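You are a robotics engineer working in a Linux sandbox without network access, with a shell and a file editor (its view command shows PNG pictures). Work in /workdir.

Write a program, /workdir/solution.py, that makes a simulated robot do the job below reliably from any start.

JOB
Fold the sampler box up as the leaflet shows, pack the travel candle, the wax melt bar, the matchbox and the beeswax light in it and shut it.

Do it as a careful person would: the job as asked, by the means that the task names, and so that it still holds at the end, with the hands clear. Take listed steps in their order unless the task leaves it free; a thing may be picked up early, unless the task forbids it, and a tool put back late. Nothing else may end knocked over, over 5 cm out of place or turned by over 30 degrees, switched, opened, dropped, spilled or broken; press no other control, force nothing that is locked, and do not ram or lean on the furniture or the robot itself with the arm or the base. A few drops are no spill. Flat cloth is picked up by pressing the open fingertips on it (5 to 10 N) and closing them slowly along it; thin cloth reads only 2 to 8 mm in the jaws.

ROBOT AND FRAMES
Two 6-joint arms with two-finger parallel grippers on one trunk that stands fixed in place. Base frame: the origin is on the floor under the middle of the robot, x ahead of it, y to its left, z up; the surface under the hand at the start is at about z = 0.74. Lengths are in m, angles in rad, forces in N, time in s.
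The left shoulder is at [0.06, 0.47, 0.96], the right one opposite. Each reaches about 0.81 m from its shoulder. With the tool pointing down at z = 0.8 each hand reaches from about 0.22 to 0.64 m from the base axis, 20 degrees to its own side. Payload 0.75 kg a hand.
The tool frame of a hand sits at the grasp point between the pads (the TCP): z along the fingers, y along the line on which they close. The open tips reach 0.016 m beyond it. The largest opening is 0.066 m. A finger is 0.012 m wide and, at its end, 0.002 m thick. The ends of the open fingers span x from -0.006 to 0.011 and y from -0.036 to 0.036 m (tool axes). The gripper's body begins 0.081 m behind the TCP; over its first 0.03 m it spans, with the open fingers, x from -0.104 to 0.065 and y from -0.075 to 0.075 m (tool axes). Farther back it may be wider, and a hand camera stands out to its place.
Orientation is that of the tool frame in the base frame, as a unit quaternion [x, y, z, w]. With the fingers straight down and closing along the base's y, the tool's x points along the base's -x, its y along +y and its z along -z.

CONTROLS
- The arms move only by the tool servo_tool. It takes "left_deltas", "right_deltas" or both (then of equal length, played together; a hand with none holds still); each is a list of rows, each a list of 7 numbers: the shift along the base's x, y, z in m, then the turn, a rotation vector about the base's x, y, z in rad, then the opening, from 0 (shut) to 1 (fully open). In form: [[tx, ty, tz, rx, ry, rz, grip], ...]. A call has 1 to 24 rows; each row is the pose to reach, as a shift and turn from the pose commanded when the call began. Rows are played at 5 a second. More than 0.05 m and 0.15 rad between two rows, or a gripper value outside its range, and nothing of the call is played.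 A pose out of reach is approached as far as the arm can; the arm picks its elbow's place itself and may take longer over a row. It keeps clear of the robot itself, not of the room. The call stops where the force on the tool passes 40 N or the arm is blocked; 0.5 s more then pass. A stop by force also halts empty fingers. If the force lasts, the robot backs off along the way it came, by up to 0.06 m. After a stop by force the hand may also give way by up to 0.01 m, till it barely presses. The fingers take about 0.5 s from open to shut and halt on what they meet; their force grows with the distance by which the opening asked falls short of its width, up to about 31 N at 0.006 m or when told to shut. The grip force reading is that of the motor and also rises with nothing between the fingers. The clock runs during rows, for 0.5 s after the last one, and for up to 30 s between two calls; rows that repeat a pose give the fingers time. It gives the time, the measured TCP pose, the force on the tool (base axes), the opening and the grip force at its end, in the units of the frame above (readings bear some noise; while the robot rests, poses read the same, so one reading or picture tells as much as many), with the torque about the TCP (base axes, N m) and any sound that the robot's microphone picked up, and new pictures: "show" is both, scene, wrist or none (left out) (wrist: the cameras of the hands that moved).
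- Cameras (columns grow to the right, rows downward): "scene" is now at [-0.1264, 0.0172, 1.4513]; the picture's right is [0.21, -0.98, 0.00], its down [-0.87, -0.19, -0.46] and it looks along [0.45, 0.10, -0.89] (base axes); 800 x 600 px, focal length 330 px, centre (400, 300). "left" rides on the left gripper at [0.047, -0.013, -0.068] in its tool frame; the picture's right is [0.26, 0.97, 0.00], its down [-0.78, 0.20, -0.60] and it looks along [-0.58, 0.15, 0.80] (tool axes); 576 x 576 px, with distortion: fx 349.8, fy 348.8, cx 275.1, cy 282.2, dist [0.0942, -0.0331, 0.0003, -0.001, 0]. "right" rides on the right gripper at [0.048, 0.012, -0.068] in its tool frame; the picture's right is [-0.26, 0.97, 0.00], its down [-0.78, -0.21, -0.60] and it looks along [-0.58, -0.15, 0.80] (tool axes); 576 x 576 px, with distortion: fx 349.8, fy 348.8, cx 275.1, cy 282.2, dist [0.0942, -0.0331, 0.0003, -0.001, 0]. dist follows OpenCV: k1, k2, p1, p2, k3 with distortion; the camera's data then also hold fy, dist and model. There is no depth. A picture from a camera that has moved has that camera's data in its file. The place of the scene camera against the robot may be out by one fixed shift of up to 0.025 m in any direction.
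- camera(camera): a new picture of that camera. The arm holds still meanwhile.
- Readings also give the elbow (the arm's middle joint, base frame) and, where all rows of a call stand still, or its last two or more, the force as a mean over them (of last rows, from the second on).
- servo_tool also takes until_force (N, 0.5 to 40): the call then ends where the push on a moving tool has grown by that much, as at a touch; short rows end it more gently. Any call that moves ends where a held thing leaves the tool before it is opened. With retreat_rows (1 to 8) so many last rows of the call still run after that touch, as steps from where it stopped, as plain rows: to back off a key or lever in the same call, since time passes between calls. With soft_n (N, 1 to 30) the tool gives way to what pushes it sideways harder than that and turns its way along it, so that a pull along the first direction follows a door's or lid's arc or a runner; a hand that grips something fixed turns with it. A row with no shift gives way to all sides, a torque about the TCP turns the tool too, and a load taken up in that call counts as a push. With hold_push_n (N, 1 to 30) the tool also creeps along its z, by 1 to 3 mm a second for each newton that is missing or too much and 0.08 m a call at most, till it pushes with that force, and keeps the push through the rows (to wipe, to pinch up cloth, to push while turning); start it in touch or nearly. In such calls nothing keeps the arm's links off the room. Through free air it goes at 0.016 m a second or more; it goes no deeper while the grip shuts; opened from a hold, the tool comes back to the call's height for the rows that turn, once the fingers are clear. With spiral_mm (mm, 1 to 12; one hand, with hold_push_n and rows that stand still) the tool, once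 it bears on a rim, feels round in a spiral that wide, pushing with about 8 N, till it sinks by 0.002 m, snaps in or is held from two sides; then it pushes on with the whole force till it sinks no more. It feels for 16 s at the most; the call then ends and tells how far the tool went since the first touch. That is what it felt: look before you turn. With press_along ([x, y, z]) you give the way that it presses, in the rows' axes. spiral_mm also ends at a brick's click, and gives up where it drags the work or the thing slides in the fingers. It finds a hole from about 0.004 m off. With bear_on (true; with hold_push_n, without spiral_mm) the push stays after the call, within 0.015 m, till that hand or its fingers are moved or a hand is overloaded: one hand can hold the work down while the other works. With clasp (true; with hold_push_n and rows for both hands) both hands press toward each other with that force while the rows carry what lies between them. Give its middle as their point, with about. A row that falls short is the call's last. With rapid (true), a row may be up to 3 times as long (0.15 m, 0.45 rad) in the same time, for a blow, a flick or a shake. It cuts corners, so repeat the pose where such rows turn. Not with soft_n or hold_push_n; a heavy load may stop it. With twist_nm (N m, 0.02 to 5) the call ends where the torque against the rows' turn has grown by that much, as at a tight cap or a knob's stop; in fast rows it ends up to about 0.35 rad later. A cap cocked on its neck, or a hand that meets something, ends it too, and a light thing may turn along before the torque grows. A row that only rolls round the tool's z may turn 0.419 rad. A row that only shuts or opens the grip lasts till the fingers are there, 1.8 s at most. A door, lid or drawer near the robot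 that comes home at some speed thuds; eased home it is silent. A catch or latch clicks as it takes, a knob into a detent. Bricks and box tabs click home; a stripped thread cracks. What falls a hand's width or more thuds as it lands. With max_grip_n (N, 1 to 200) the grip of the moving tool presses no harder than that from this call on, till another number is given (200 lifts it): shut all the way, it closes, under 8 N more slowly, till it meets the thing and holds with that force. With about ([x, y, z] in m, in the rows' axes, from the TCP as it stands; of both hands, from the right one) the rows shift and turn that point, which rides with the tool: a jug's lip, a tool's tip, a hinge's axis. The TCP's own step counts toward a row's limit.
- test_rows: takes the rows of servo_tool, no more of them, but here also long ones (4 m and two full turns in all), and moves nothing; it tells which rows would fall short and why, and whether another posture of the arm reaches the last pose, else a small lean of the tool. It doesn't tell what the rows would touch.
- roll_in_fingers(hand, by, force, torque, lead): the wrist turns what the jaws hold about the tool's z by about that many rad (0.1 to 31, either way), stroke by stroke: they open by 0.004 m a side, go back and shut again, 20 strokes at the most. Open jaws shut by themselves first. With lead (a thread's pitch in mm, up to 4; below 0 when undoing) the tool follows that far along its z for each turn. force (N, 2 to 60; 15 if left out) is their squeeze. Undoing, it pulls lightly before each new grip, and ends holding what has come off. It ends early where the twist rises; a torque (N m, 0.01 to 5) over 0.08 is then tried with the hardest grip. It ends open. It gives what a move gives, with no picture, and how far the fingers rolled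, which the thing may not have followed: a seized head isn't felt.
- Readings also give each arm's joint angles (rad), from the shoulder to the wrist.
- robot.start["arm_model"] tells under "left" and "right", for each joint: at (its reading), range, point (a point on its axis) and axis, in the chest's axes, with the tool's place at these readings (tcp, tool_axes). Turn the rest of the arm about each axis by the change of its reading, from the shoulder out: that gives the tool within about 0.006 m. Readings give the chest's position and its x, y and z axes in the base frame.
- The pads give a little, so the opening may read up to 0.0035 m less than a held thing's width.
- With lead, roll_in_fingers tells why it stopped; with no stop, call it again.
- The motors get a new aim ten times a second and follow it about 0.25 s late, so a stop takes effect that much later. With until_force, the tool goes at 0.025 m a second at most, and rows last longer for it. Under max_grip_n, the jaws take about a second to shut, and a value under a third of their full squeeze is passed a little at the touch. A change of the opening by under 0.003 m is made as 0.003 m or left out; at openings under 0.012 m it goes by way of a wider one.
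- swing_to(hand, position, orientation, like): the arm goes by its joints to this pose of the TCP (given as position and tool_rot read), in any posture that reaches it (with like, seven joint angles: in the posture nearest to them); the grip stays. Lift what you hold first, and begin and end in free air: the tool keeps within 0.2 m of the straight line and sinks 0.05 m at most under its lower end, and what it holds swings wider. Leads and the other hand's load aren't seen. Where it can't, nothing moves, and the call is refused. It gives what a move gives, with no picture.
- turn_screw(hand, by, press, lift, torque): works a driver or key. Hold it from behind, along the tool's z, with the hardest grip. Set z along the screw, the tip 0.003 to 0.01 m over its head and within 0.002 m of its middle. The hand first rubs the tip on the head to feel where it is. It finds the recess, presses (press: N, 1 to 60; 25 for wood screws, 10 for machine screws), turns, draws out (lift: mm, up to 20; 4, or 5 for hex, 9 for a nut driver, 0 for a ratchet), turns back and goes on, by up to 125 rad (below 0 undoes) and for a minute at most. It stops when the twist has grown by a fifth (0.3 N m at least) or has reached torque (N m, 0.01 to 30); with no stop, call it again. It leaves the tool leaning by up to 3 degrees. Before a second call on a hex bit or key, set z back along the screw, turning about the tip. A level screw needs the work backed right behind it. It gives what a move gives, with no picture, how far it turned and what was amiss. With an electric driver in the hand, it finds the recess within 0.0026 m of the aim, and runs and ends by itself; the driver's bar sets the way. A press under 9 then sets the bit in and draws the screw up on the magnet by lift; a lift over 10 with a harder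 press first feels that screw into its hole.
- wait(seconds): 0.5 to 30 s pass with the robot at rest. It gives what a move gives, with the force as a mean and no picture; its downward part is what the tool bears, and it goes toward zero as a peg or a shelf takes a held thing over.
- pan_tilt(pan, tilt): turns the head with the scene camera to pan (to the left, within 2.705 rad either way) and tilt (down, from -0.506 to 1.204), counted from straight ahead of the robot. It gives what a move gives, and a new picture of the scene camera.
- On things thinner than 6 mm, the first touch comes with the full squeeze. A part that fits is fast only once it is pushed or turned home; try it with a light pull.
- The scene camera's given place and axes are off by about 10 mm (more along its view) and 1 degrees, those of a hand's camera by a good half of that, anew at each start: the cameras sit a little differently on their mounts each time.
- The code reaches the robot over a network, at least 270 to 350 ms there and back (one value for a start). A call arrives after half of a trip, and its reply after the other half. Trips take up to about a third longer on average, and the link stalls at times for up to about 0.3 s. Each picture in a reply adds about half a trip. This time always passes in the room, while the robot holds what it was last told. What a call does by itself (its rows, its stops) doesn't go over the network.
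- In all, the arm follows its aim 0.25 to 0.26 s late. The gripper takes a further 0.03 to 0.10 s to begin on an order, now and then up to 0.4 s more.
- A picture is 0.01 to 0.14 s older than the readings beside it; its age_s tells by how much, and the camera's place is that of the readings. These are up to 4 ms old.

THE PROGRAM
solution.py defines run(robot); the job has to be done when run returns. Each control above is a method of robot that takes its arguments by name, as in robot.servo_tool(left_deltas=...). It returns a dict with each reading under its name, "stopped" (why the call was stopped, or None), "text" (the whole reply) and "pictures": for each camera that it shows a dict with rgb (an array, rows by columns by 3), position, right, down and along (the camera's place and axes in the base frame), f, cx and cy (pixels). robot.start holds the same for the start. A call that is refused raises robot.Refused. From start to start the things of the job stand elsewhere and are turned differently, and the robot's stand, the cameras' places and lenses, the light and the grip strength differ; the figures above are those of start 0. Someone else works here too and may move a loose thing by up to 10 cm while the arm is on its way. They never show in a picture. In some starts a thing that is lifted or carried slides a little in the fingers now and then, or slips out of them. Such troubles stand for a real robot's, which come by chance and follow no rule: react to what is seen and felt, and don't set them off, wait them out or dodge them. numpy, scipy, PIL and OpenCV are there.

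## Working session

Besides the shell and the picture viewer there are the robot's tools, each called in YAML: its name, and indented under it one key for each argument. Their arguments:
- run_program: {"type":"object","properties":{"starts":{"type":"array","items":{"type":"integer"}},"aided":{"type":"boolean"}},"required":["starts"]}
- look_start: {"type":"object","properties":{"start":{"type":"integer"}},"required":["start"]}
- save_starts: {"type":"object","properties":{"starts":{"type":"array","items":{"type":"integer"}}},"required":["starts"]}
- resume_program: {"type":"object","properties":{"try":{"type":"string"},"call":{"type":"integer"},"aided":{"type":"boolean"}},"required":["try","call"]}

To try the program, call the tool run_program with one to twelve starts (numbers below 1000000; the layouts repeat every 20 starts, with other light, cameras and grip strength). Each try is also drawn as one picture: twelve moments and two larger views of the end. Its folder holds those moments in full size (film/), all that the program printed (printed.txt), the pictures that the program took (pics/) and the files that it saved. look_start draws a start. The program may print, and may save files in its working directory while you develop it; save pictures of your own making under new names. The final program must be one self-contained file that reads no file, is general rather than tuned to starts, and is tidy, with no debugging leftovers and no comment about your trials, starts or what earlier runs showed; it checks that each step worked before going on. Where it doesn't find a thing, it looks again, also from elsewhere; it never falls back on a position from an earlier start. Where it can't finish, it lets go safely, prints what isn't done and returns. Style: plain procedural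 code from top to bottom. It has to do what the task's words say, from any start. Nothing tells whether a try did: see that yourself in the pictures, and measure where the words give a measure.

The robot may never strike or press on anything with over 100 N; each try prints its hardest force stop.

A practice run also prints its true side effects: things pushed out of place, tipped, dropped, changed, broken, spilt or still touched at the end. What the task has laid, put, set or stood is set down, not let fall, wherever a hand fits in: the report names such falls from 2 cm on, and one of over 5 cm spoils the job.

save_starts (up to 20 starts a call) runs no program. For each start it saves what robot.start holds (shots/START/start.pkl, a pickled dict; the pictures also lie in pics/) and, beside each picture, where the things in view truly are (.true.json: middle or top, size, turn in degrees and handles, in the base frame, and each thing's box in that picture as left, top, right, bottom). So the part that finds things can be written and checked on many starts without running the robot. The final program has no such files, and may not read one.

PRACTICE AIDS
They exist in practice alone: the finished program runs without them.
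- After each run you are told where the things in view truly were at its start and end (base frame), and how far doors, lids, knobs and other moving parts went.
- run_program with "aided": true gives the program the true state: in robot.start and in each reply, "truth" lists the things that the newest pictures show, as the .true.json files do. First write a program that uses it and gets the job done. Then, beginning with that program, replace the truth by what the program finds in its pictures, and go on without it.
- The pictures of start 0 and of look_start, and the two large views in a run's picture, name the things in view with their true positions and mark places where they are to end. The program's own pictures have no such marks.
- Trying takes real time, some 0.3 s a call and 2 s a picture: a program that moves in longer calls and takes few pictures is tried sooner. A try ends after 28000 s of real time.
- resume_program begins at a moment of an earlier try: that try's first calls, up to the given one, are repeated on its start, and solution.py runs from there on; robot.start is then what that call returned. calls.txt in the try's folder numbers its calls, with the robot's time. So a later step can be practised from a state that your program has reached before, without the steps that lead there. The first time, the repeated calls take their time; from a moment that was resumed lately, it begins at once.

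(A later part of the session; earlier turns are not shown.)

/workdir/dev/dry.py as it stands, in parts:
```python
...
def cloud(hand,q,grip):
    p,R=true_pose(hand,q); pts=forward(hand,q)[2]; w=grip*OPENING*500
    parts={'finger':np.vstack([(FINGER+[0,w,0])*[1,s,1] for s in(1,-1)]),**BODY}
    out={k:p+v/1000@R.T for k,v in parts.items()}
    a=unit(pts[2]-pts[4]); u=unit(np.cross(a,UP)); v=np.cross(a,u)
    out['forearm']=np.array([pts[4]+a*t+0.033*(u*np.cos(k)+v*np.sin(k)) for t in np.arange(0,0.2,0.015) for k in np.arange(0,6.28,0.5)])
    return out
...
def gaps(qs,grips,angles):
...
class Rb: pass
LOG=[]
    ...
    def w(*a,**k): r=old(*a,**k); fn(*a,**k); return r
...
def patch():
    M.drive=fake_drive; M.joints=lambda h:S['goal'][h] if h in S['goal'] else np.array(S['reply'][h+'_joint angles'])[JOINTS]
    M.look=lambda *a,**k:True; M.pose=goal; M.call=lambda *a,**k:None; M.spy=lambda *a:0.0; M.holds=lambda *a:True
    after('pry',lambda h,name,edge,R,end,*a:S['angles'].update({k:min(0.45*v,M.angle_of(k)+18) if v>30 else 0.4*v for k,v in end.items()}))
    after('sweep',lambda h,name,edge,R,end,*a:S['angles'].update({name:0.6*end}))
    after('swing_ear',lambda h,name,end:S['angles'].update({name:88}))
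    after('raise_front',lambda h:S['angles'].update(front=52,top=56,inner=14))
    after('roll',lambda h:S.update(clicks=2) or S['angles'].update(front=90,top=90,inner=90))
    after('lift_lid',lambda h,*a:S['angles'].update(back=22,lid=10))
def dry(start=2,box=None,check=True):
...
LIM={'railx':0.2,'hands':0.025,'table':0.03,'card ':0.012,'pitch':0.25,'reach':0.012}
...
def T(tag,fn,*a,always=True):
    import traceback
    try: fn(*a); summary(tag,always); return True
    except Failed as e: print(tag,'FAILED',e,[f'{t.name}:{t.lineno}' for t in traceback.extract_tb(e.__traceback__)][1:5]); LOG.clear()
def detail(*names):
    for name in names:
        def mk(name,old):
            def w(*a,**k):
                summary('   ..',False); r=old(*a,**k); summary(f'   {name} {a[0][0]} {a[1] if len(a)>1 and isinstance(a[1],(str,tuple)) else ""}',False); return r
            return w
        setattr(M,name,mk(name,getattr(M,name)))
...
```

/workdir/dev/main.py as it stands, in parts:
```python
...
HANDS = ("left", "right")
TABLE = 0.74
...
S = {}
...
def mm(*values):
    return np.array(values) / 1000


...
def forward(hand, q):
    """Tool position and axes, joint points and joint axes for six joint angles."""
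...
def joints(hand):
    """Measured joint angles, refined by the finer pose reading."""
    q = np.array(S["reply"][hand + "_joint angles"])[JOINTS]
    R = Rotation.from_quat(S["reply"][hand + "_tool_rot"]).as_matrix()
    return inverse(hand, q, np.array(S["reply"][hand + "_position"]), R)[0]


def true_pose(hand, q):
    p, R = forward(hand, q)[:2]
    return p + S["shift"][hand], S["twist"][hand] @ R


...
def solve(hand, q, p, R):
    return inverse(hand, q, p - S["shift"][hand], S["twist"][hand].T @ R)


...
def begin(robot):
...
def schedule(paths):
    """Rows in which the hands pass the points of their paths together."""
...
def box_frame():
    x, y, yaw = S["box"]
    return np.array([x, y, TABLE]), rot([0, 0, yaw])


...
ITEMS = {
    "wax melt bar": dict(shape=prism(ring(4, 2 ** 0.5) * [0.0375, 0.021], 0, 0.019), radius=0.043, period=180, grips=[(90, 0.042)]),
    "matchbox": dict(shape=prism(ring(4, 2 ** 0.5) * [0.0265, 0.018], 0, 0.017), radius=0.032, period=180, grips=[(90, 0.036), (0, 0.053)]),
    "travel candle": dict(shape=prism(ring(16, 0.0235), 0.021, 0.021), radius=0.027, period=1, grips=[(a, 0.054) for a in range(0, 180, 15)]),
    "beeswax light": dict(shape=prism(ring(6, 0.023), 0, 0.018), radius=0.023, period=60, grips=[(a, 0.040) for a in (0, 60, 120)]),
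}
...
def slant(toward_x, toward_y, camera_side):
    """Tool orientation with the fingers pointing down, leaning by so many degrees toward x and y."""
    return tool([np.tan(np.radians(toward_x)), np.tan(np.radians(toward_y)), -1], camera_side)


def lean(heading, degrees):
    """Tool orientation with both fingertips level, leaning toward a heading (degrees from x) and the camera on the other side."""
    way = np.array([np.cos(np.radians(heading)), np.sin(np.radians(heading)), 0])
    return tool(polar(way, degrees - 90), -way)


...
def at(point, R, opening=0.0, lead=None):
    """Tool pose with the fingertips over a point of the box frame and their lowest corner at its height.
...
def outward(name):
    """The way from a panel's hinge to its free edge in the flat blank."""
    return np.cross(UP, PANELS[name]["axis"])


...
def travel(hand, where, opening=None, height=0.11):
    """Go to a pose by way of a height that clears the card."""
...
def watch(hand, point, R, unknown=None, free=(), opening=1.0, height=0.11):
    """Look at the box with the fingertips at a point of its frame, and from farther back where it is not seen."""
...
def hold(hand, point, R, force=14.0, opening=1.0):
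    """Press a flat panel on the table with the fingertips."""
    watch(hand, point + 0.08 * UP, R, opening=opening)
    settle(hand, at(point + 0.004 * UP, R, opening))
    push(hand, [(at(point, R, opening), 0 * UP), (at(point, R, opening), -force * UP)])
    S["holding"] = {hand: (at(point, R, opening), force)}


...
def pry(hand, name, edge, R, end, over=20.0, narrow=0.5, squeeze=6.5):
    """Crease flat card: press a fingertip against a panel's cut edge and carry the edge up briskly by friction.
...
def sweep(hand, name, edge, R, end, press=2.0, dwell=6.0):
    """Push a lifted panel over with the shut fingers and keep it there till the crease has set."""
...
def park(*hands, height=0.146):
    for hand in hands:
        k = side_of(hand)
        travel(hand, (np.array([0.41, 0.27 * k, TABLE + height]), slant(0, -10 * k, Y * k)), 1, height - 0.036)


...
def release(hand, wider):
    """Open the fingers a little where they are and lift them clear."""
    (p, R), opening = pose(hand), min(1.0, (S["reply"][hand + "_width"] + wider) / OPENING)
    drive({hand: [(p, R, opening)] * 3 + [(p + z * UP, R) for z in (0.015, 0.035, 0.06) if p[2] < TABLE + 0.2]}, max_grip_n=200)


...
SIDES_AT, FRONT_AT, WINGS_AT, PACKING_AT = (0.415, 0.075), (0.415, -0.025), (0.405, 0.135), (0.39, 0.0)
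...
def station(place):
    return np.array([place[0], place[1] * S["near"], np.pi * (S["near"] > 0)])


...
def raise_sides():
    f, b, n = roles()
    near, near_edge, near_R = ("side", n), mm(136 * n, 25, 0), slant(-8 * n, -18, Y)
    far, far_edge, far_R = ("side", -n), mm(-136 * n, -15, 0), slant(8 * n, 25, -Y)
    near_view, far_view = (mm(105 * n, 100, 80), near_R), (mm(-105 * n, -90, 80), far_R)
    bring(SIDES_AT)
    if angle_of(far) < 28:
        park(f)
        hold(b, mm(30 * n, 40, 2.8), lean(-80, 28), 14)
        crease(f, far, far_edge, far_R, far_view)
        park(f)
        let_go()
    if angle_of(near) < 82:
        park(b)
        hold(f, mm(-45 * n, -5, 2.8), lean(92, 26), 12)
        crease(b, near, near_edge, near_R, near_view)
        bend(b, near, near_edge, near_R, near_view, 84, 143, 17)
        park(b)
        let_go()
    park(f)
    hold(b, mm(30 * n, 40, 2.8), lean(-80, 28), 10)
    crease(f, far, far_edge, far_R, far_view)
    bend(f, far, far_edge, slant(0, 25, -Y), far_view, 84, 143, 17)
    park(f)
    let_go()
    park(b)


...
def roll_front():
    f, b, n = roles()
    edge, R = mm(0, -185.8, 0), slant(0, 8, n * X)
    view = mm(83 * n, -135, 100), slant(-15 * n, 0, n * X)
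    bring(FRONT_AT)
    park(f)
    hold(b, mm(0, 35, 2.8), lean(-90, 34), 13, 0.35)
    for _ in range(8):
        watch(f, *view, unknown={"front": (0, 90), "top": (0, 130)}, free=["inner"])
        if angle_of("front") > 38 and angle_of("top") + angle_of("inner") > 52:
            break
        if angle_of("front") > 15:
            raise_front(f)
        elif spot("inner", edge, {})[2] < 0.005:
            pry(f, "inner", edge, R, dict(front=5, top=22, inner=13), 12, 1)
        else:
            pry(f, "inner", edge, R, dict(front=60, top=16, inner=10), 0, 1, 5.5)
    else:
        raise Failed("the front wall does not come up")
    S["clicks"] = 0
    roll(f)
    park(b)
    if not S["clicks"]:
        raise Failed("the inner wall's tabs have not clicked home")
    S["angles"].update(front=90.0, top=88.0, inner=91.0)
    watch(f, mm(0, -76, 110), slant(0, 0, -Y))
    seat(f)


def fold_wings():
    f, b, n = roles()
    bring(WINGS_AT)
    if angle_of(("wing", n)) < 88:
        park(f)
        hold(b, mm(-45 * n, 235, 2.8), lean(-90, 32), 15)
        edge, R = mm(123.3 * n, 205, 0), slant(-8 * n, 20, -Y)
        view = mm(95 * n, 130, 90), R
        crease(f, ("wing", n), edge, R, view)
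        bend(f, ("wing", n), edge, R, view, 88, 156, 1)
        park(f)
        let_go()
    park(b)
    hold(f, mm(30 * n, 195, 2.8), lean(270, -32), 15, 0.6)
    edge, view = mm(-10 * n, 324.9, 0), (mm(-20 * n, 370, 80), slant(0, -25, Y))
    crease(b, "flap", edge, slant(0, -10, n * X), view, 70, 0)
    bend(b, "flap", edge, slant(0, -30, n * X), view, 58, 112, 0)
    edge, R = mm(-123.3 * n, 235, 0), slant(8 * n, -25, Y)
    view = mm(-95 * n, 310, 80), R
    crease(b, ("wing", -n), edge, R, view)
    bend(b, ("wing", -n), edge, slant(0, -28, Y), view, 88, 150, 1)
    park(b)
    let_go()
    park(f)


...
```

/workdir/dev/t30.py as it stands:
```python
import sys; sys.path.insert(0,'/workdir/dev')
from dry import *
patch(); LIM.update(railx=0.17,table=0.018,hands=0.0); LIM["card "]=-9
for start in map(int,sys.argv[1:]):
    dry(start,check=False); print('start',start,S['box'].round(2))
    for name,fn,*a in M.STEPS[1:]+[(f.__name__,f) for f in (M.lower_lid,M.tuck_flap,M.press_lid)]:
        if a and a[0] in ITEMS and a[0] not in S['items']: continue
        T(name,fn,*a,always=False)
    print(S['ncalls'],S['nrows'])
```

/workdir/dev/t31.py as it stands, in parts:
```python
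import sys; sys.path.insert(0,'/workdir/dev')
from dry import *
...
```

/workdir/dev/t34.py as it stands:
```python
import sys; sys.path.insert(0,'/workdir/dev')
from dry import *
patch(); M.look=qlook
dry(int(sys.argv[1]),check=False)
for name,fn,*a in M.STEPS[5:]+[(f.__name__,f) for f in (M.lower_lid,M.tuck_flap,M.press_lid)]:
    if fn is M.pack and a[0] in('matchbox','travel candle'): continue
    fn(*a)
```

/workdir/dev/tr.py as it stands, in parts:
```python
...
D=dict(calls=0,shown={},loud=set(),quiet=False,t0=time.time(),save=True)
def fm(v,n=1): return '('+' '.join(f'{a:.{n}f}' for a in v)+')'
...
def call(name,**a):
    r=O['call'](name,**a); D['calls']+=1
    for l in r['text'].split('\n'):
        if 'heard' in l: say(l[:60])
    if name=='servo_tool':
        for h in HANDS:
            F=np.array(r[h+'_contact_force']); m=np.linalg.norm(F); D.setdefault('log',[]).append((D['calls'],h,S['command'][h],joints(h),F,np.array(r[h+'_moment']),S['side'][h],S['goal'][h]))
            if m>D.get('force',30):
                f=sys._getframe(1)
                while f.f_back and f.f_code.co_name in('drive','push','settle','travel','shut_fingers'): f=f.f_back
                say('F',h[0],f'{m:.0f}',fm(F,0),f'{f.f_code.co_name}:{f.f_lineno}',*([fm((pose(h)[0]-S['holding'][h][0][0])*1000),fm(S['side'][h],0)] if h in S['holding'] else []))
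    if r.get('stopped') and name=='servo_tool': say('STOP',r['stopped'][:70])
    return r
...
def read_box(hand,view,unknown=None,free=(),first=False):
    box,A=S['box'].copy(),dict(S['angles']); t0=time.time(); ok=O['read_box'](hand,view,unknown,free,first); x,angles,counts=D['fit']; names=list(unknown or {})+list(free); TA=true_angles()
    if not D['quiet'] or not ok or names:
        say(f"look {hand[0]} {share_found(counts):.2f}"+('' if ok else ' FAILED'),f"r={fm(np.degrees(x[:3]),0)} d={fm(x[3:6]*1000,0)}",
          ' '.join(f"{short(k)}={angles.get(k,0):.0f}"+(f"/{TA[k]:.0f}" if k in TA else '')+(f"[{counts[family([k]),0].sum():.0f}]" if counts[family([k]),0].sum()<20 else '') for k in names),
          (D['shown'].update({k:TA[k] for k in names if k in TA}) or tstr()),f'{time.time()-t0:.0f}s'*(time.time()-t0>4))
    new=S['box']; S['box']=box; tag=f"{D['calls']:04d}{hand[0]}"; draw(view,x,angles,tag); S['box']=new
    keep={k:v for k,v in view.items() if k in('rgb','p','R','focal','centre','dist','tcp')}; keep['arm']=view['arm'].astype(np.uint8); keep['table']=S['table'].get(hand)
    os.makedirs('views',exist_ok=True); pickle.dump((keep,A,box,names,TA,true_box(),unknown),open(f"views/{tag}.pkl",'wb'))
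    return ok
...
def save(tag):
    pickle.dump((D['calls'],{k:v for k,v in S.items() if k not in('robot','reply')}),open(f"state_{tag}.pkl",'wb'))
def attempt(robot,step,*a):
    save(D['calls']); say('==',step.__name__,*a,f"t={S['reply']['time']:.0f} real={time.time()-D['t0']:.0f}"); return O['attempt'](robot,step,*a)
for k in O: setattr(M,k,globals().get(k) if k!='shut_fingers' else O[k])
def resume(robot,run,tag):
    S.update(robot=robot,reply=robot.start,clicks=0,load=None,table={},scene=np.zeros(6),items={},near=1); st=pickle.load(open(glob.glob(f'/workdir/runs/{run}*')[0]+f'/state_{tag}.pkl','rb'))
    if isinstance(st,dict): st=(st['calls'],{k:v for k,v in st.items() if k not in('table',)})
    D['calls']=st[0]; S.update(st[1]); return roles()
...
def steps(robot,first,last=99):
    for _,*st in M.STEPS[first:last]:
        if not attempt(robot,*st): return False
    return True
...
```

```bash
cd /workdir; grep -l "STIFF" -r dev | head; grep -n "STIFF" -r dev/old2/*.py | head -5; ls dev; for r in 027 029 031 033 035 080 082; do echo == $r; grep -h "F=" runs/$r*/printed.txt | head -8 | cut -c1-170; done
```

```text
dev/main.py
dev/core.py
dev/old2/core.py
dev/__pycache__/main.cpython-313.pyc
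dev/__pycache__/core.cpython-313.pyc
dev/old/core.py
dev/old2/core.py:16:STIFFNESS = np.array([80.0, 220.0, 220.0, 15.0, 80.0, 12.0])
dev/old2/core.py:129:    return true_pose(hand, q + (np.cross(axes, p + 0.016 * R[:, 2] - points) @ force + axes @ torque) / STIFFNESS) + where[2:]
__pycache__
act.py
act_old.py
clear.py
common.py
core.py
dbg.py
dry.py
ex.py
find.py
items.py
kin.py
last.sh
main.py
mont.py
mot.py
old
old2
t1.py
t10.py
t11.py
t12.py
t13.py
t14.py
t15.py
t16.py
t17.py
t18.py
t19.py
t2.py
t20.py
t21.py
t22.py
t23.py
t24.py
t25.py
t26.py
t27.py
t28.py
t29.py
t3.py
t30.py
t31.py
t32.py
t33.py
t34.py
t4.py
t5.py
t6.py
t7.py
t8.py
t9.py
tr.py
vis.py
== 027
#40 in r tip=(105.2 -36.0 9.4) miss=(61.3 -33.4 8.0) F=(28 5 3) w=66.0  TRUE  box=(420 72 1) -178
#40 in l tip=(-102.8 -28.2 8.1) miss=(-39.6 -22.2 18.7) F=(-18 -6 10) w=66.0  TRUE  box=(420 72 1) -178
#41 pried r tip=(108.2 -35.7 18.9) miss=(66.2 -24.9 -23.7) F=(22 -2 -7) w=66.0  TRUE side+=2 box=(415 70 27) -179 tilt=8
#41 pried l tip=(-97.7 -24.0 53.4) miss=(-35.5 -18.5 18.9) F=(-28 5 -0) w=66.0  TRUE side+=2 box=(415 70 27) -179 tilt=8
== 029
#83 hold r tip=(45.8 17.8 6.4) miss=(-8.1 -14.8 34.0) F=(-8 -13 19) w=66.0  
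#91 in l tip=(-104.5 -14.1 7.9) miss=(-23.4 -10.4 16.2) F=(-10 -3 9) w=66.0  TRUE side+=47 box=(418 71 0) -179
#91 in r tip=(44.5 16.7 6.1) miss=(12.8 -21.4 30.8) F=(10 -0 19) w=66.0  
#92 pried l tip=(-75.5 2.9 32.5) miss=(-3.2 -0.9 1.8) F=(-8 5 -3) w=66.0  TRUE side+=47 side-=6 box=(421 69 0) -180
#92 pried r tip=(41.6 18.5 6.1) miss=(12.1 -20.6 30.5) F=(12 2 24) w=66.0  
#101 in l tip=(-102.5 -14.5 7.4) miss=(-21.2 -11.4 15.8) F=(-16 -0 8) w=66.0  TRUE side+=47 side-=6 box=(421 69 0) -180
#101 in r tip=(45.9 15.4 6.1) miss=(10.1 -19.2 30.9) F=(9 -1 22) w=66.0  
#102 pried l tip=(-86.7 -5.9 37.5) miss=(-14.1 -10.3 6.8) F=(-17 3 -0) w=66.0  TRUE side+=47 side-=50 box=(421 69 0) -180
== 031
#89 cmd 70 0 r tip=(112.3 19.5 41.1) miss=(2.6 -0.8 0.5) F=(6 9 3) w=0.0 ['taken'] TRUE side+=66 box=(417 76 0) -179
#91 cmd 90 0 r tip=(95.5 18.4 45.5) miss=(2.7 -1.9 1.5) F=(6 9 3) w=0.0 ['taken'] TRUE side+=87 box=(417 77 0) -179
#93 cmd 110 0 r tip=(79.5 16.8 43.0) miss=(3.5 -3.5 1.4) F=(6 10 4) w=0.0 ['taken'] TRUE side+=106 box=(417 77 0) -179
#95 cmd 130 0 r tip=(69.3 14.9 36.3) miss=(5.7 -5.4 1.3) F=(8 9 3) w=0.0 ['taken'] TRUE side+=124 box=(417 77 0) -179
#97 cmd 130 1.5 r tip=(63.6 17.0 35.8) miss=(5.3 -6.9 2.4) F=(3 -1 4) w=0.0 ['taken'] TRUE side+=131 box=(417 77 0) -179
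#99 cmd 130 3 r tip=(60.5 19.4 33.6) miss=(7.4 -8.3 1.8) F=(9 5 5) w=0.0 ['taken'] TRUE side+=136 fear+=-2 bear+=-2 box=(417 77 0) -179
== 033
#189 ear l tip=(-57.4 -108.8 29.9) miss=(-0.0 -0.3 3.4) F=(-7 5 -3) w=6.1  TRUE side-=85 fear-=45 box=(398 13 1) 178
#189 ear r tip=(1.1 202.3 4.1) miss=(-8.2 -8.4 15.7) F=(-5 -6 17) w=65.3  
#190 ear l tip=(-43.7 -75.6 29.9) miss=(1.3 -2.9 2.7) F=(7 -8 1) w=6.1  TRUE side-=85 fear-=92 box=(398 13 1) 178
#190 ear r tip=(1.2 202.4 4.1) miss=(-8.1 -8.3 15.7) F=(-6 -6 17) w=65.3  
#191 ear l tip=(-64.3 -40.9 28.1) miss=(1.8 0.2 2.0) F=(12 -10 0) w=6.1  TRUE side-=79 fear-=142 box=(398 13 1) 178
#191 ear r tip=(1.3 202.5 4.1) miss=(-8.0 -8.2 15.7) F=(-5 -5 18) w=65.3  
#203 ear l tip=(57.4 -109.4 29.1) miss=(0.0 -0.8 2.5) F=(6 -5 1) w=8.2  TRUE side+=85 fear+=41 box=(397 12 1) 178
#203 ear r tip=(0.6 202.4 4.3) miss=(-7.8 -7.9 15.9) F=(-4 -4 17) w=65.3  
== 035
#301 pried l tip=(7.1 -81.2 102.5) miss=(0.7 0.1 -2.1) F=(5 -6 -0) w=66.0  TRUE side+=75 fear+=75 bear+=76 side-=75 fear-=75 bear-=73 box=(384 -2 0) 179
#301 pried r tip=(-1.3 34.8 6.8) miss=(-11.1 -12.5 26.6) F=(-3 -7 22) w=66.0  
== 080
#708 press r tip=(4.0 -54.9 42.8) miss=(2.6 0.8 2.9) F=(-1 1 5) w=33.0  
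#716 press r tip=(4.3 -53.6 42.1) miss=(1.4 -6.0 21.2) F=(3 4 8) w=33.0  
#724 press r tip=(2.1 -53.8 51.2) miss=(0.3 -1.9 20.8) F=(-2 -3 2) w=33.0  
#732 press r tip=(4.1 -52.0 51.6) miss=(2.1 -0.2 21.3) F=(8 11 1) w=33.0  
== 082
```

```bash
cd /workdir/dev; cat > t35.py <<'E'
import sys; sys.path.insert(0,'/workdir/dev')
from dry import *
patch(); detail('pry','sweep','raise_front','roll','lift_lid','swing_ear','watch'); LIM.update(railx=0.17,table=0.02,hands=0.035); LIM['card ']=-9
M.pushing=lambda h,w,*a:w
dry(2); S["box"]=station(SIDES_AT)
a,b=map(int,sys.argv[1:3])
for i,(name,fn,*x) in enumerate(M.STEPS):
    if i<5 or i>=b or (x and x[0] in ITEMS): continue
    S['check']=i>=a; S['box']=station({5:SIDES_AT,6:SIDES_AT,7:FRONT_AT,8:FRONT_AT,9:WINGS_AT}.get(i,PACKING_AT))
    if i>=a: T(name,fn,*x)
    else:
        import io,contextlib
        with contextlib.redirect_stdout(io.StringIO()): fn(*x)
        LOG.clear()
E
python3 t35.py 5 9 | cut -c1-220
```

```text
   pry l ('side', -1) | hands=23(rail/d405 3/4 push:914)
   watch l  | hands=23(rail/d405 0/7 travel:886)
   pry l ('side', -1) | hands=24(rail/d405 3/4 push:914)
   watch l  | hands=24(rail/d405 0/7 travel:886)
   pry r ('side', 1) | hands=17(d405/rail 8/9 push:954)
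   watch r  | hands=21(d405/rail 0/7 travel:886)
   pry r ('side', 1) | hands=19(d405/rail 7/8 push:954)
   watch r  | hands=21(d405/rail 0/7 travel:886)
   sweep r ('side', 1) | hands=24(d405/rail 12/16 push:970)
   sweep l ('side', -1) | hands=25(rail/d405 2/3 push:972)
raising the sides | 
folding in the front ears FAILED the left hand cannot reach [0.355 0.124 0.781] ['fold_ears:1507', 'w:102', 'w:65', 'swing_ear:988']
folding in the back ears FAILED the right hand cannot reach [ 0.351 -0.071  0.781] ['fold_ears:1507', 'w:102', 'w:65', 'swing_ear:988']
   pry l inner | hands=21(rail/d405 12/13 push:954)
   raise_front l  | hands=8(rail/d405 3/6 push:1043)
   roll l  | hands=15(rail/d405 3/5 push:1061)
rolling the front wall | 
```

```bash
cd /workdir; cat > solution.py <<'E'
import sys; sys.path.insert(0,'/workdir/dev')
from tr import *
import dry
@guarded
def run(robot):
    f,b,n=resume(robot,'089','z'); D.update(force=99,quiet=True)
    S['holding']={}
    for h in HANDS: release(h,0.0)
    park(b)
    hold(f,mm(-45*n,-5,2.8),lean(92,26),12)
    near, near_edge, near_R = ("side", n), mm(136 * n, 25, 0), slant(-8 * n, -18, Y)
    watch(b,mm(105 * n, 100, 80), near_R,unknown={near:(0,110)})
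    old=M.call
    def c(name,**a):
        if name=='servo_tool' and 'left_deltas' in a and 'right_deltas' in a:
            t=robot.test_rows(left_deltas=a['left_deltas'],right_deltas=a['right_deltas'])['text']; D['calls']+=1; print(t[:200].replace('\n',' '))
        r=old(name,**a)
        if name=='servo_tool' and 'left_deltas' in a and 'right_deltas' in a:
            g=dry.gaps({h:joints(h) for h in HANDS},S['grip'],S['angles'])['hands']; gc=dry.gaps(S['command'],S['grip'],S['angles'])['hands']
            print('  L',fm(r['left_contact_force'],0),f'gap {g[0]*1000:.0f} {g[1]} cmd {gc[0]*1000:.0f}')
        return r
    M.call=c; D.update(loud={'pry'},chunk=2,camera='right')
    pry(b,near,near_edge,near_R,{near:80.0},20,0.5,6.5)
E
```

```text
(no output)
```

resume_program:
  try: "089_start0"
  call: 121
  aided: true

```text
start 0: the program ran to its end; ended at 263 s after 40 calls; force stops 1, the hardest at 40 N; side effects: sampler is still touched; picture: runs/091_start0/film.png
truly, at the start (base frame, m): sampler box middle [0.471, 0.061, 0.741], turned -177.0 degrees; travel candle middle [0.411, -0.321, 0.75], turned 121.0 degrees; sampler box inside top [0.471, 0.06, 0.743], turned -177.0 degrees; wax melt bar middle [0.516, -0.34, 0.749], turned 89.0 degrees; matchbox middle [0.609, -0.269, 0.748], turned -123.0 degrees; beeswax light middle [0.419, 0.372, 0.749], turned -26.0 degrees; sampler box right front ear middle [0.354, 0.163, 0.741], turned to -0.0 degrees (shut 90.0, open 0.0); sampler box right side middle [0.36, 0.055, 0.741], turned to 0.0 degrees (shut 90.0, open 0.0); sampler box right lid wing middle [0.382, -0.154, 0.741], turned to 0.0 degrees (shut 90.0, open 0.0); sampler box front wall middle [0.465, 0.168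, 0.741], turned to -0.0 degrees (shut 90.0, open 0.0); sampler box wall top middle [0.463, 0.195, 0.741], turned to -0.0 degrees (shut 90.0, open 0.0); sampler box lid flap middle [0.487, -0.242, 0.741], turned to 0.0 degrees (shut 90.0, open 0.0); sampler box inner wall middle [0.461, 0.223, 0.741], turned to 0.0 degrees (shut 90.0, open 0.0); sampler box right back ear middle [0.366, -0.05, 0.741], turned to 0.0 degrees (shut 90.0, open 0.0); sampler box lid middle [0.482, -0.146, 0.741], turned to 0.0 degrees (shut 90.0, open 0.0); sampler box back wall middle [0.476, -0.045, 0.741], turned to -0.0 degrees (shut 90.0, open 0.0)
truly, at the end (base frame, m): sampler box middle [0.432, 0.081, 0.741], turned -177.0 degrees; travel candle middle [0.405, -0.411, 0.75], turned 99.0 degrees; sampler box inside top [0.432, 0.079, 0.743], turned -177.0 degrees; wax melt bar middle [0.552, -0.367, 0.749], turned 12.0 degrees; matchbox middle [0.609, -0.269, 0.748], turned -123.0 degrees; beeswax light middle [0.419, 0.372, 0.749], turned -26.0 degrees; sampler box left side middle [0.539, 0.086, 0.756], turned to 36.0 degrees (shut 90.0, open 0.0); sampler box right side middle [0.326, 0.075, 0.756], turned to 36.2 degrees (shut 90.0, open 0.0); sampler box front wall middle [0.427, 0.187, 0.742], turned to 0.3 degrees (shut 90.0, open 0.0); sampler box right back ear middle [0.332, -0.03, 0.756], turned to 0.2 degrees (shut 90.0, open 0.0); sampler box left front ear middle [0.533, 0.193, 0.756], turned to -0.0 degrees (shut 90.0, open 0.0); sampler box back wall middle [0.438, -0.025, 0.742], turned to 0.3 degrees (shut 90.0, open 0.0); sampler box left back ear middle [0.544, -0.02, 0.756], turned to 0.1 degrees (shut 90.0, open 0.0); sampler box wall top middle [0.426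, 0.215, 0.742], turned to 0.3 degrees (shut 90.0, open 0.0); sampler box right front ear middle [0.321, 0.183, 0.756], turned to -0.1 degrees (shut 90.0, open 0.0); sampler box inner wall middle [0.424, 0.242, 0.742], turned to -0.1 degrees (shut 90.0, open 0.0)
truly, parts that move: sampler box right front ear turns from 90 (shut) to 0 (open) degrees: -0 at the start, -0.1 to -0 on the way, -0.1 at the end; sampler box right side turns from 90 (shut) to 0 (open) degrees: 0 at the start, 0 to 69.8 on the way, 36.2 at the end; sampler box right lid wing turns from 90 (shut) to 0 (open) degrees: 0 at the start, 0 to 0.1 on the way, 0.1 at the end; sampler box front wall turns from 90 (shut) to 0 (open) degrees: -0 at the start, -0 to 0.3 on the way, 0.3 at the end; sampler box wall top turns from 90 (shut) to 0 (open) degrees: -0 at the start, -0 to 0.4 on the way, 0.3 at the end; sampler box lid flap turns from 90 (shut) to 0 (open) degrees: 0 at the start, 0 to 0.2 on the way, 0.2 at the end; sampler box inner wall turns from 90 (shut) to 0 (open) degrees: 0 at the start, -0.1 to 0 on the way, -0.1 at the end; sampler box right back ear turns from 90 (shut) to 0 (open) degrees: 0 at the start, 0 to 0.2 on the way, 0.2 at the end
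#133 look r 0.93 r=(-0 0 1) d=(0 4 0) side+=10/11 T:side-=36 box=(427 77 0 -178) 
every row is in reach
  L (4 -6 16) gap 50 rail/finger cmd 55
#141 pry r tip=(109 20 7) miss=(0 -0 -0) F=(-3 -3 9) w=66 
every row is in reach
  L (6 -3 18) gap 47 rail/finger cmd 29
#144 pry r tip=(101 22 7) miss=(17 -5 -2) F=(17 11 5) w=66 
every row is in reach
  L (9 -3 20) gap 46 rail/finger cmd 11
#147 pry r tip=(100 21 8) miss=(27 -11 -3) F=(17 1 -2) w=66 
every row is in reach
  L (9 -2 19) gap 45 rail/finger cmd 9
#150 pry r tip=(98 21 11) miss=(27 -12 -3) F=(17 4 3) w=66 T:side+=16 box=(429 80 0 -178)
every row is in reach
  L (10 -4 18) gap 31 d405/rail cmd 2
#153 pry r tip=(92 20 25) miss=(26 -14 3) F=(18 6 4) w=66 T:side+=39
every row is in reach
  L (8 -2 21) gap 12 d405/rail cmd 1
#156 pry r tip=(88 21 42) miss=(9 -6 9) F=(7 4 -3) w=40 T:side+=62 box=(432 81 0 -177)
every row is in reach
  L (4 -2 20) gap 12 d405/rail cmd 2
#159 pry r tip=(86 18 41) miss=(13 -7 7) F=(14 10 6) w=34 T:side+=70
every row is in reach
  L (0 0 19) gap 22 d405/rail cmd 38
#161 saved z
```

```bash
cd /workdir/dev; cat > t36.py <<'E'
import sys; sys.path.insert(0,'/workdir/dev')
from dry import *
patch(); M.pushing=lambda h,w,*a:w
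f,b,n=dry(2,check=False); S["box"]=station(SIDES_AT)
def record(hand,fn):
    rows=[]; old=M.drive
    def d(paths,**o):
        for r in schedule(paths):
            if hand in r: rows.append((r[hand][1],r[hand][3]))
        old(paths,**o)
    M.drive=d; fn(); M.drive=old; return rows
def worker(hand,name,edge,R,R2,view):
    S['angles']={}; park(hand); travel(hand,at(view[0],view[1]),1)
    rows=record(hand,lambda:(M.pry(hand,name,edge,R,{name:80.},20,0.5),M.watch(hand,*view),M.sweep(hand,name,edge,R2,150)))
    P=np.vstack([np.vstack(list(cloud(hand,q,g).values()))[::2] for q,g in rows[::2]])
    inward=-box_frame()[1]@outward(name)
    return cKDTree(np.vstack([P,P+0.012*inward]))
def holder(hand,point,R,opening,tree):
    park(hand)
    try: travel(hand,at(point,R,opening),opening)
    except Failed: return None
    q=S['goal'][hand]; C=cloud(hand,q,opening); pts=forward(hand,q)[2]
    d=min((tree.query(v[::2])[0].min(),k) for k,v in C.items()); low=min(v[:,2].min() for k,v in C.items() if k!='finger')-TABLE
    return round(d[0]*1000),d[1],round(np.degrees(q[4])),round((0.608-np.linalg.norm(pts[4]-pts[1]))*1000),round(low*1000)
if sys.argv[1]=='near':
  for sl in (-18,-26):
    R=slant(-8*n,sl,Y); tree=worker(b,('side',n),mm(136*n,25,0),R,R,(mm(105*n,100,80),R))
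    for y in (-5,-15):
        for h,d in ((92,26),(92,36),(92,44),(270,-26),(270,-34),(110,26),(110,36),(75,26),(75,36),(290,-30),(250,-30)):
            print(sl,y,(h,d),holder(f,mm(-45*n,y,2.8),lean(h,d),1,tree))
else:
    R=slant(8*n,25,-Y); tree=worker(f,('side',-n),mm(-136*n,-15,0),R,slant(0,25,-Y),(mm(-105*n,-90,80),R))
    for x in (30,40):
        for h,d in ((-80,28),(-80,36),(-80,44),(-95,28),(-95,36),(-65,36),(100,-28),(90,-34),(115,-30)):
            print(x,(h,d),holder(b,mm(x*n,40,2.8),lean(h,d),1,tree))
E
python3 t36.py near; python3 t36.py far
```

```text
-18 -5 (92, 26) (9, 'd405', 40, 111, 60)
-18 -5 (92, 36) (14, 'd405', 37, 130, 44)
-18 -5 (92, 44) (28, 'd405', 38, 141, 29)
-18 -5 (270, -26) (13, 'cam', 41, 112, 59)
-18 -5 (270, -34) (28, 'cam', 38, 126, 37)
-18 -5 (110, 26) (7, 'rail', 29, 130, 60)
-18 -5 (110, 36) (16, 'finger', 22, 157, 44)
-18 -5 (75, 26) (1, 'd405', 52, 88, 60)
-18 -5 (75, 36) (12, 'd405', 51, 97, 44)
-18 -5 (290, -30) (13, 'wrist', 25, 145, 48)
-18 -5 (250, -30) (26, 'cam', 55, 84, 48)
-18 -15 (92, 26) (10, 'd405', 40, 117, 60)
-18 -15 (92, 36) (18, 'd405', 37, 135, 44)
-18 -15 (92, 44) (35, 'd405', 38, 146, 29)
-18 -15 (270, -26) (23, 'cam', 40, 118, 59)
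-18 -15 (270, -34) (38, 'cam', 38, 131, 37)
-18 -15 (110, 26) (11, 'wrist', 29, 136, 60)
-18 -15 (110, 36) (23, 'd405', 22, 163, 44)
-18 -15 (75, 26) (2, 'd405', 51, 93, 60)
-18 -15 (75, 36) (21, 'd405', 51, 102, 44)
-18 -15 (290, -30) (20, 'wrist', 24, 152, 48)
-18 -15 (250, -30) (35, 'cam', 55, 90, 48)
-26 -5 (92, 26) (10, 'd405', 40, 111, 60)
-26 -5 (92, 36) (21, 'd405', 37, 130, 44)
-26 -5 (92, 44) (35, 'd405', 38, 141, 29)
-26 -5 (270, -26) (27, 'cam', 41, 112, 59)
-26 -5 (270, -34) (42, 'cam', 38, 126, 37)
-26 -5 (110, 26) (15, 'finger', 29, 130, 60)
-26 -5 (110, 36) (24, 'finger', 22, 157, 44)
-26 -5 (75, 26) (3, 'd405', 52, 88, 60)
-26 -5 (75, 36) (25, 'd405', 51, 97, 44)
-26 -5 (290, -30) (23, 'finger', 25, 145, 48)
-26 -5 (250, -30) (38, 'cam', 55, 84, 48)
-26 -15 (92, 26) (12, 'd405', 40, 117, 60)
-26 -15 (92, 36) (30, 'd405', 37, 135, 44)
-26 -15 (92, 44) (35, 'd405', 38, 146, 29)
-26 -15 (270, -26) (37, 'cam', 40, 118, 59)
-26 -15 (270, -34) (52, 'cam', 38, 131, 37)
-26 -15 (110, 26) (22, 'd405', 29, 136, 60)
-26 -15 (110, 36) (31, 'd405', 22, 163, 44)
-26 -15 (75, 26) (5, 'd405', 51, 93, 60)
-26 -15 (75, 36) (31, 'd405', 51, 102, 44)
-26 -15 (290, -30) (32, 'finger', 24, 152, 48)
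-26 -15 (250, -30) (48, 'cam', 55, 90, 48)
30 (-80, 28) (16, 'd405', 44, 75, 57)
30 (-80, 36) (21, 'd405', 40, 91, 44)
30 (-80, 44) (19, 'd405', 39, 103, 29)
30 (-95, 28) (19, 'd405', 34, 92, 57)
30 (-95, 36) (19, 'd405', 27, 113, 44)
30 (-65, 36) (17, 'd405', 54, 62, 44)
30 (100, -28) (47, 'finger', 44, 79, 54)
30 (90, -34) (53, 'cam', 32, 105, 37)
30 (115, -30) (37, 'finger', 55, 58, 48)
40 (-80, 28) (22, 'd405', 43, 82, 57)
40 (-80, 36) (30, 'd405', 39, 97, 44)
40 (-80, 44) (29, 'd405', 38, 110, 29)
40 (-95, 28) (19, 'd405', 33, 98, 57)
40 (-95, 36) (29, 'd405', 26, 119, 44)
40 (-65, 36) (26, 'd405', 52, 69, 44)
40 (100, -28) (51, 'cam', 42, 85, 54)
40 (90, -34) (59, 'cam', 31, 112, 37)
40 (115, -30) (40, 'finger', 53, 65, 48)
```

```bash
cd /workdir; python3 - <<'E'
s=open('dev/main.py').read()
s=s.replace('hold(b, mm(30 * n, 40, 2.8), lean(-80, 28), 14)','hold(b, mm(30 * n, 35, 2.8), lean(90 + 10 * n, -28), 13)')
s=s.replace('hold(b, mm(30 * n, 40, 2.8), lean(-80, 28), 10)','hold(b, mm(30 * n, 35, 2.8), lean(90 + 10 * n, -28), 10)')
s=s.replace('hold(f, mm(-45 * n, -5, 2.8), lean(92, 26), 12)','hold(f, mm(-45 * n, -12, 2.8), lean(270, -33), 12)')
s=s.replace('hold(b, mm(0, 35, 2.8), lean(-90, 34), 13, 0.35)','hold(b, mm(0, 35, 2.8), lean(90, -34), 13, 0.35)')
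open('dev/main.py','w').write(s)
s=open('dev/t35.py').read()
s=s.replace("M.pushing=lambda h,w,*a:w","M.pushing=lambda h,w,*a:true_pose(h,solve(h,S['goal'][h],*w[:2])[0])+w[2:]").replace("LIM['card ']=-9","LIM['card ']=0.004")
open('dev/t35.py','w').write(s)
E
cd dev; python3 t35.py 5 16 | cut -c1-220; python3 t30.py 0 1; python3 t34.py 0 | grep -i "raise_sides\|roll_front"
```

```text
   pry r ('side', 1) | hands=34(cam/rail 8/9 push:954)
   pry r ('side', 1) | hands=34(cam/rail 7/8 push:954)
raising the sides | 
folding in the front ears | 
folding in the back ears | 
   roll l  | hands=33(rail/cam 4/5 push:1061)
rolling the front wall | 
   pry l ('wing', 1) | hands=15(rail/d405 3/4 push:914)
   watch l  | hands=15(rail/d405 0/7 travel:886)
   pry l ('wing', 1) | hands=15(rail/d405 3/4 push:914)
   watch l  | hands=15(rail/d405 0/7 travel:886)
   sweep l ('wing', 1) | hands=25(rail/d405 12/16 push:970)
   pry r flap | hands=31(cam/rail 3/7 push:954)
folding the lid's wings and flap | 
raising the lid | 
lowering the lid | 
start 0 [ 0.47  0.06 -3.09]
400 3087
start 1 [ 0.48 -0.07  0.51]
398 3024
raise_sides:1475 r cut=119 crease=0 yaw=0.4 xyz=[1.3 2.1 2.3] 
raise_sides:1481 l cut=164 crease=106 yaw=0.1 xyz=[0.7 0.6 0.6] 
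raise_sides:1487 r cut=93 crease=129 yaw=0.3 xyz=[1.  2.  0.8] 
roll_front:1522 r cut=114 crease=174 yaw=0.3 xyz=[0.8 1.  0.4] 
roll_front:1524 l cut=246 crease=63 yaw=0.2 xyz=[0.4 0.8 0.9] front@0:1.5[122] top@0:6.6[90] inner@0:6.7[86]
roll_front:1524 l cut=246 crease=63 yaw=0.2 xyz=[0.4 0.7 0.8] front@2:1.4[122] top@9:6.5[90] inner@5:6.7[86]
roll_front:1524 l cut=246 crease=63 yaw=0.2 xyz=[0.4 0.7 0.7] front@20:1.2[122] top@6:6.4[90] inner@4:6.5[86]
roll_front:1524 l cut=123 crease=127 yaw=0.2 xyz=[0.5 0.9 0.9] front@52:0.7[86] top@56:5.1[70] inner@14:5.6[66]
roll_front:1541 l cut=340 crease=372 yaw=0.1 xyz=[0.5 0.2 0.4] 
```

```bash
cd /workdir; sed -i 's/hold(b, mm(-45 \* n, 235, 2.8), lean(-90, 32), 15)/hold(b, mm(-45 * n, 235, 2.8), lean(90, -30), 14)/' dev/main.py; cd dev;  python3 t35.py 9 10 | cut -c1-220; python3 t30.py 0 1; python3 t34.py 0 | grep -i "fold_wings"; cd ..; cat > solution.py <<'E'
import sys; sys.path.insert(0,'/workdir/dev')
from tr import *
@guarded
def run(robot):
    M.begin(robot); D.update(quiet=True,force=33)
    steps(robot,0,6)
E
python3 - <<'E'
s=open('/workdir/dev/tr.py').read()
s=s.replace('''    new=S['box']; S['box']=box;''','''    save(D['calls'])
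    new=S['box']; S['box']=box;''')
s=s.replace('''    pickle.dump((D['calls'],{k:v for k,v in S.items() if k not in('robot','reply')}),open(f"state_{tag}.pkl",'wb'))''','''    pickle.dump((D['calls'],{k:(v.astype(np.float16) if k in('room','busy') else v) for k,v in S.items() if k not in('robot','reply')}),open(f"state_{tag}.pkl",'wb'))''')
open('/workdir/dev/tr.py','w').write(s)
E
df -h /workdir | tail -1; du -sh runs
```

```text
   pry l ('wing', 1) | hands=24(rail/cam 7/8 push:954)
   pry l ('wing', 1) | hands=24(rail/cam 6/7 push:954)
   sweep l ('wing', 1) | hands=31(rail/cam 12/16 push:970)
   pry r flap | hands=31(cam/rail 3/7 push:954)
folding the lid's wings and flap | 
start 0 [ 0.47  0.06 -3.09]
402 3128
start 1 [ 0.48 -0.07  0.51]
400 3065
fold_wings:1550 r cut=92 crease=0 yaw=0.3 xyz=[1.1 1.3 0.8] 
fold_wings:1558 l cut=120 crease=100 yaw=0.2 xyz=[0.6 1.2 0.5] 
/dev/vda        252G  3.1G   79G   4% /
1.6G	runs
```

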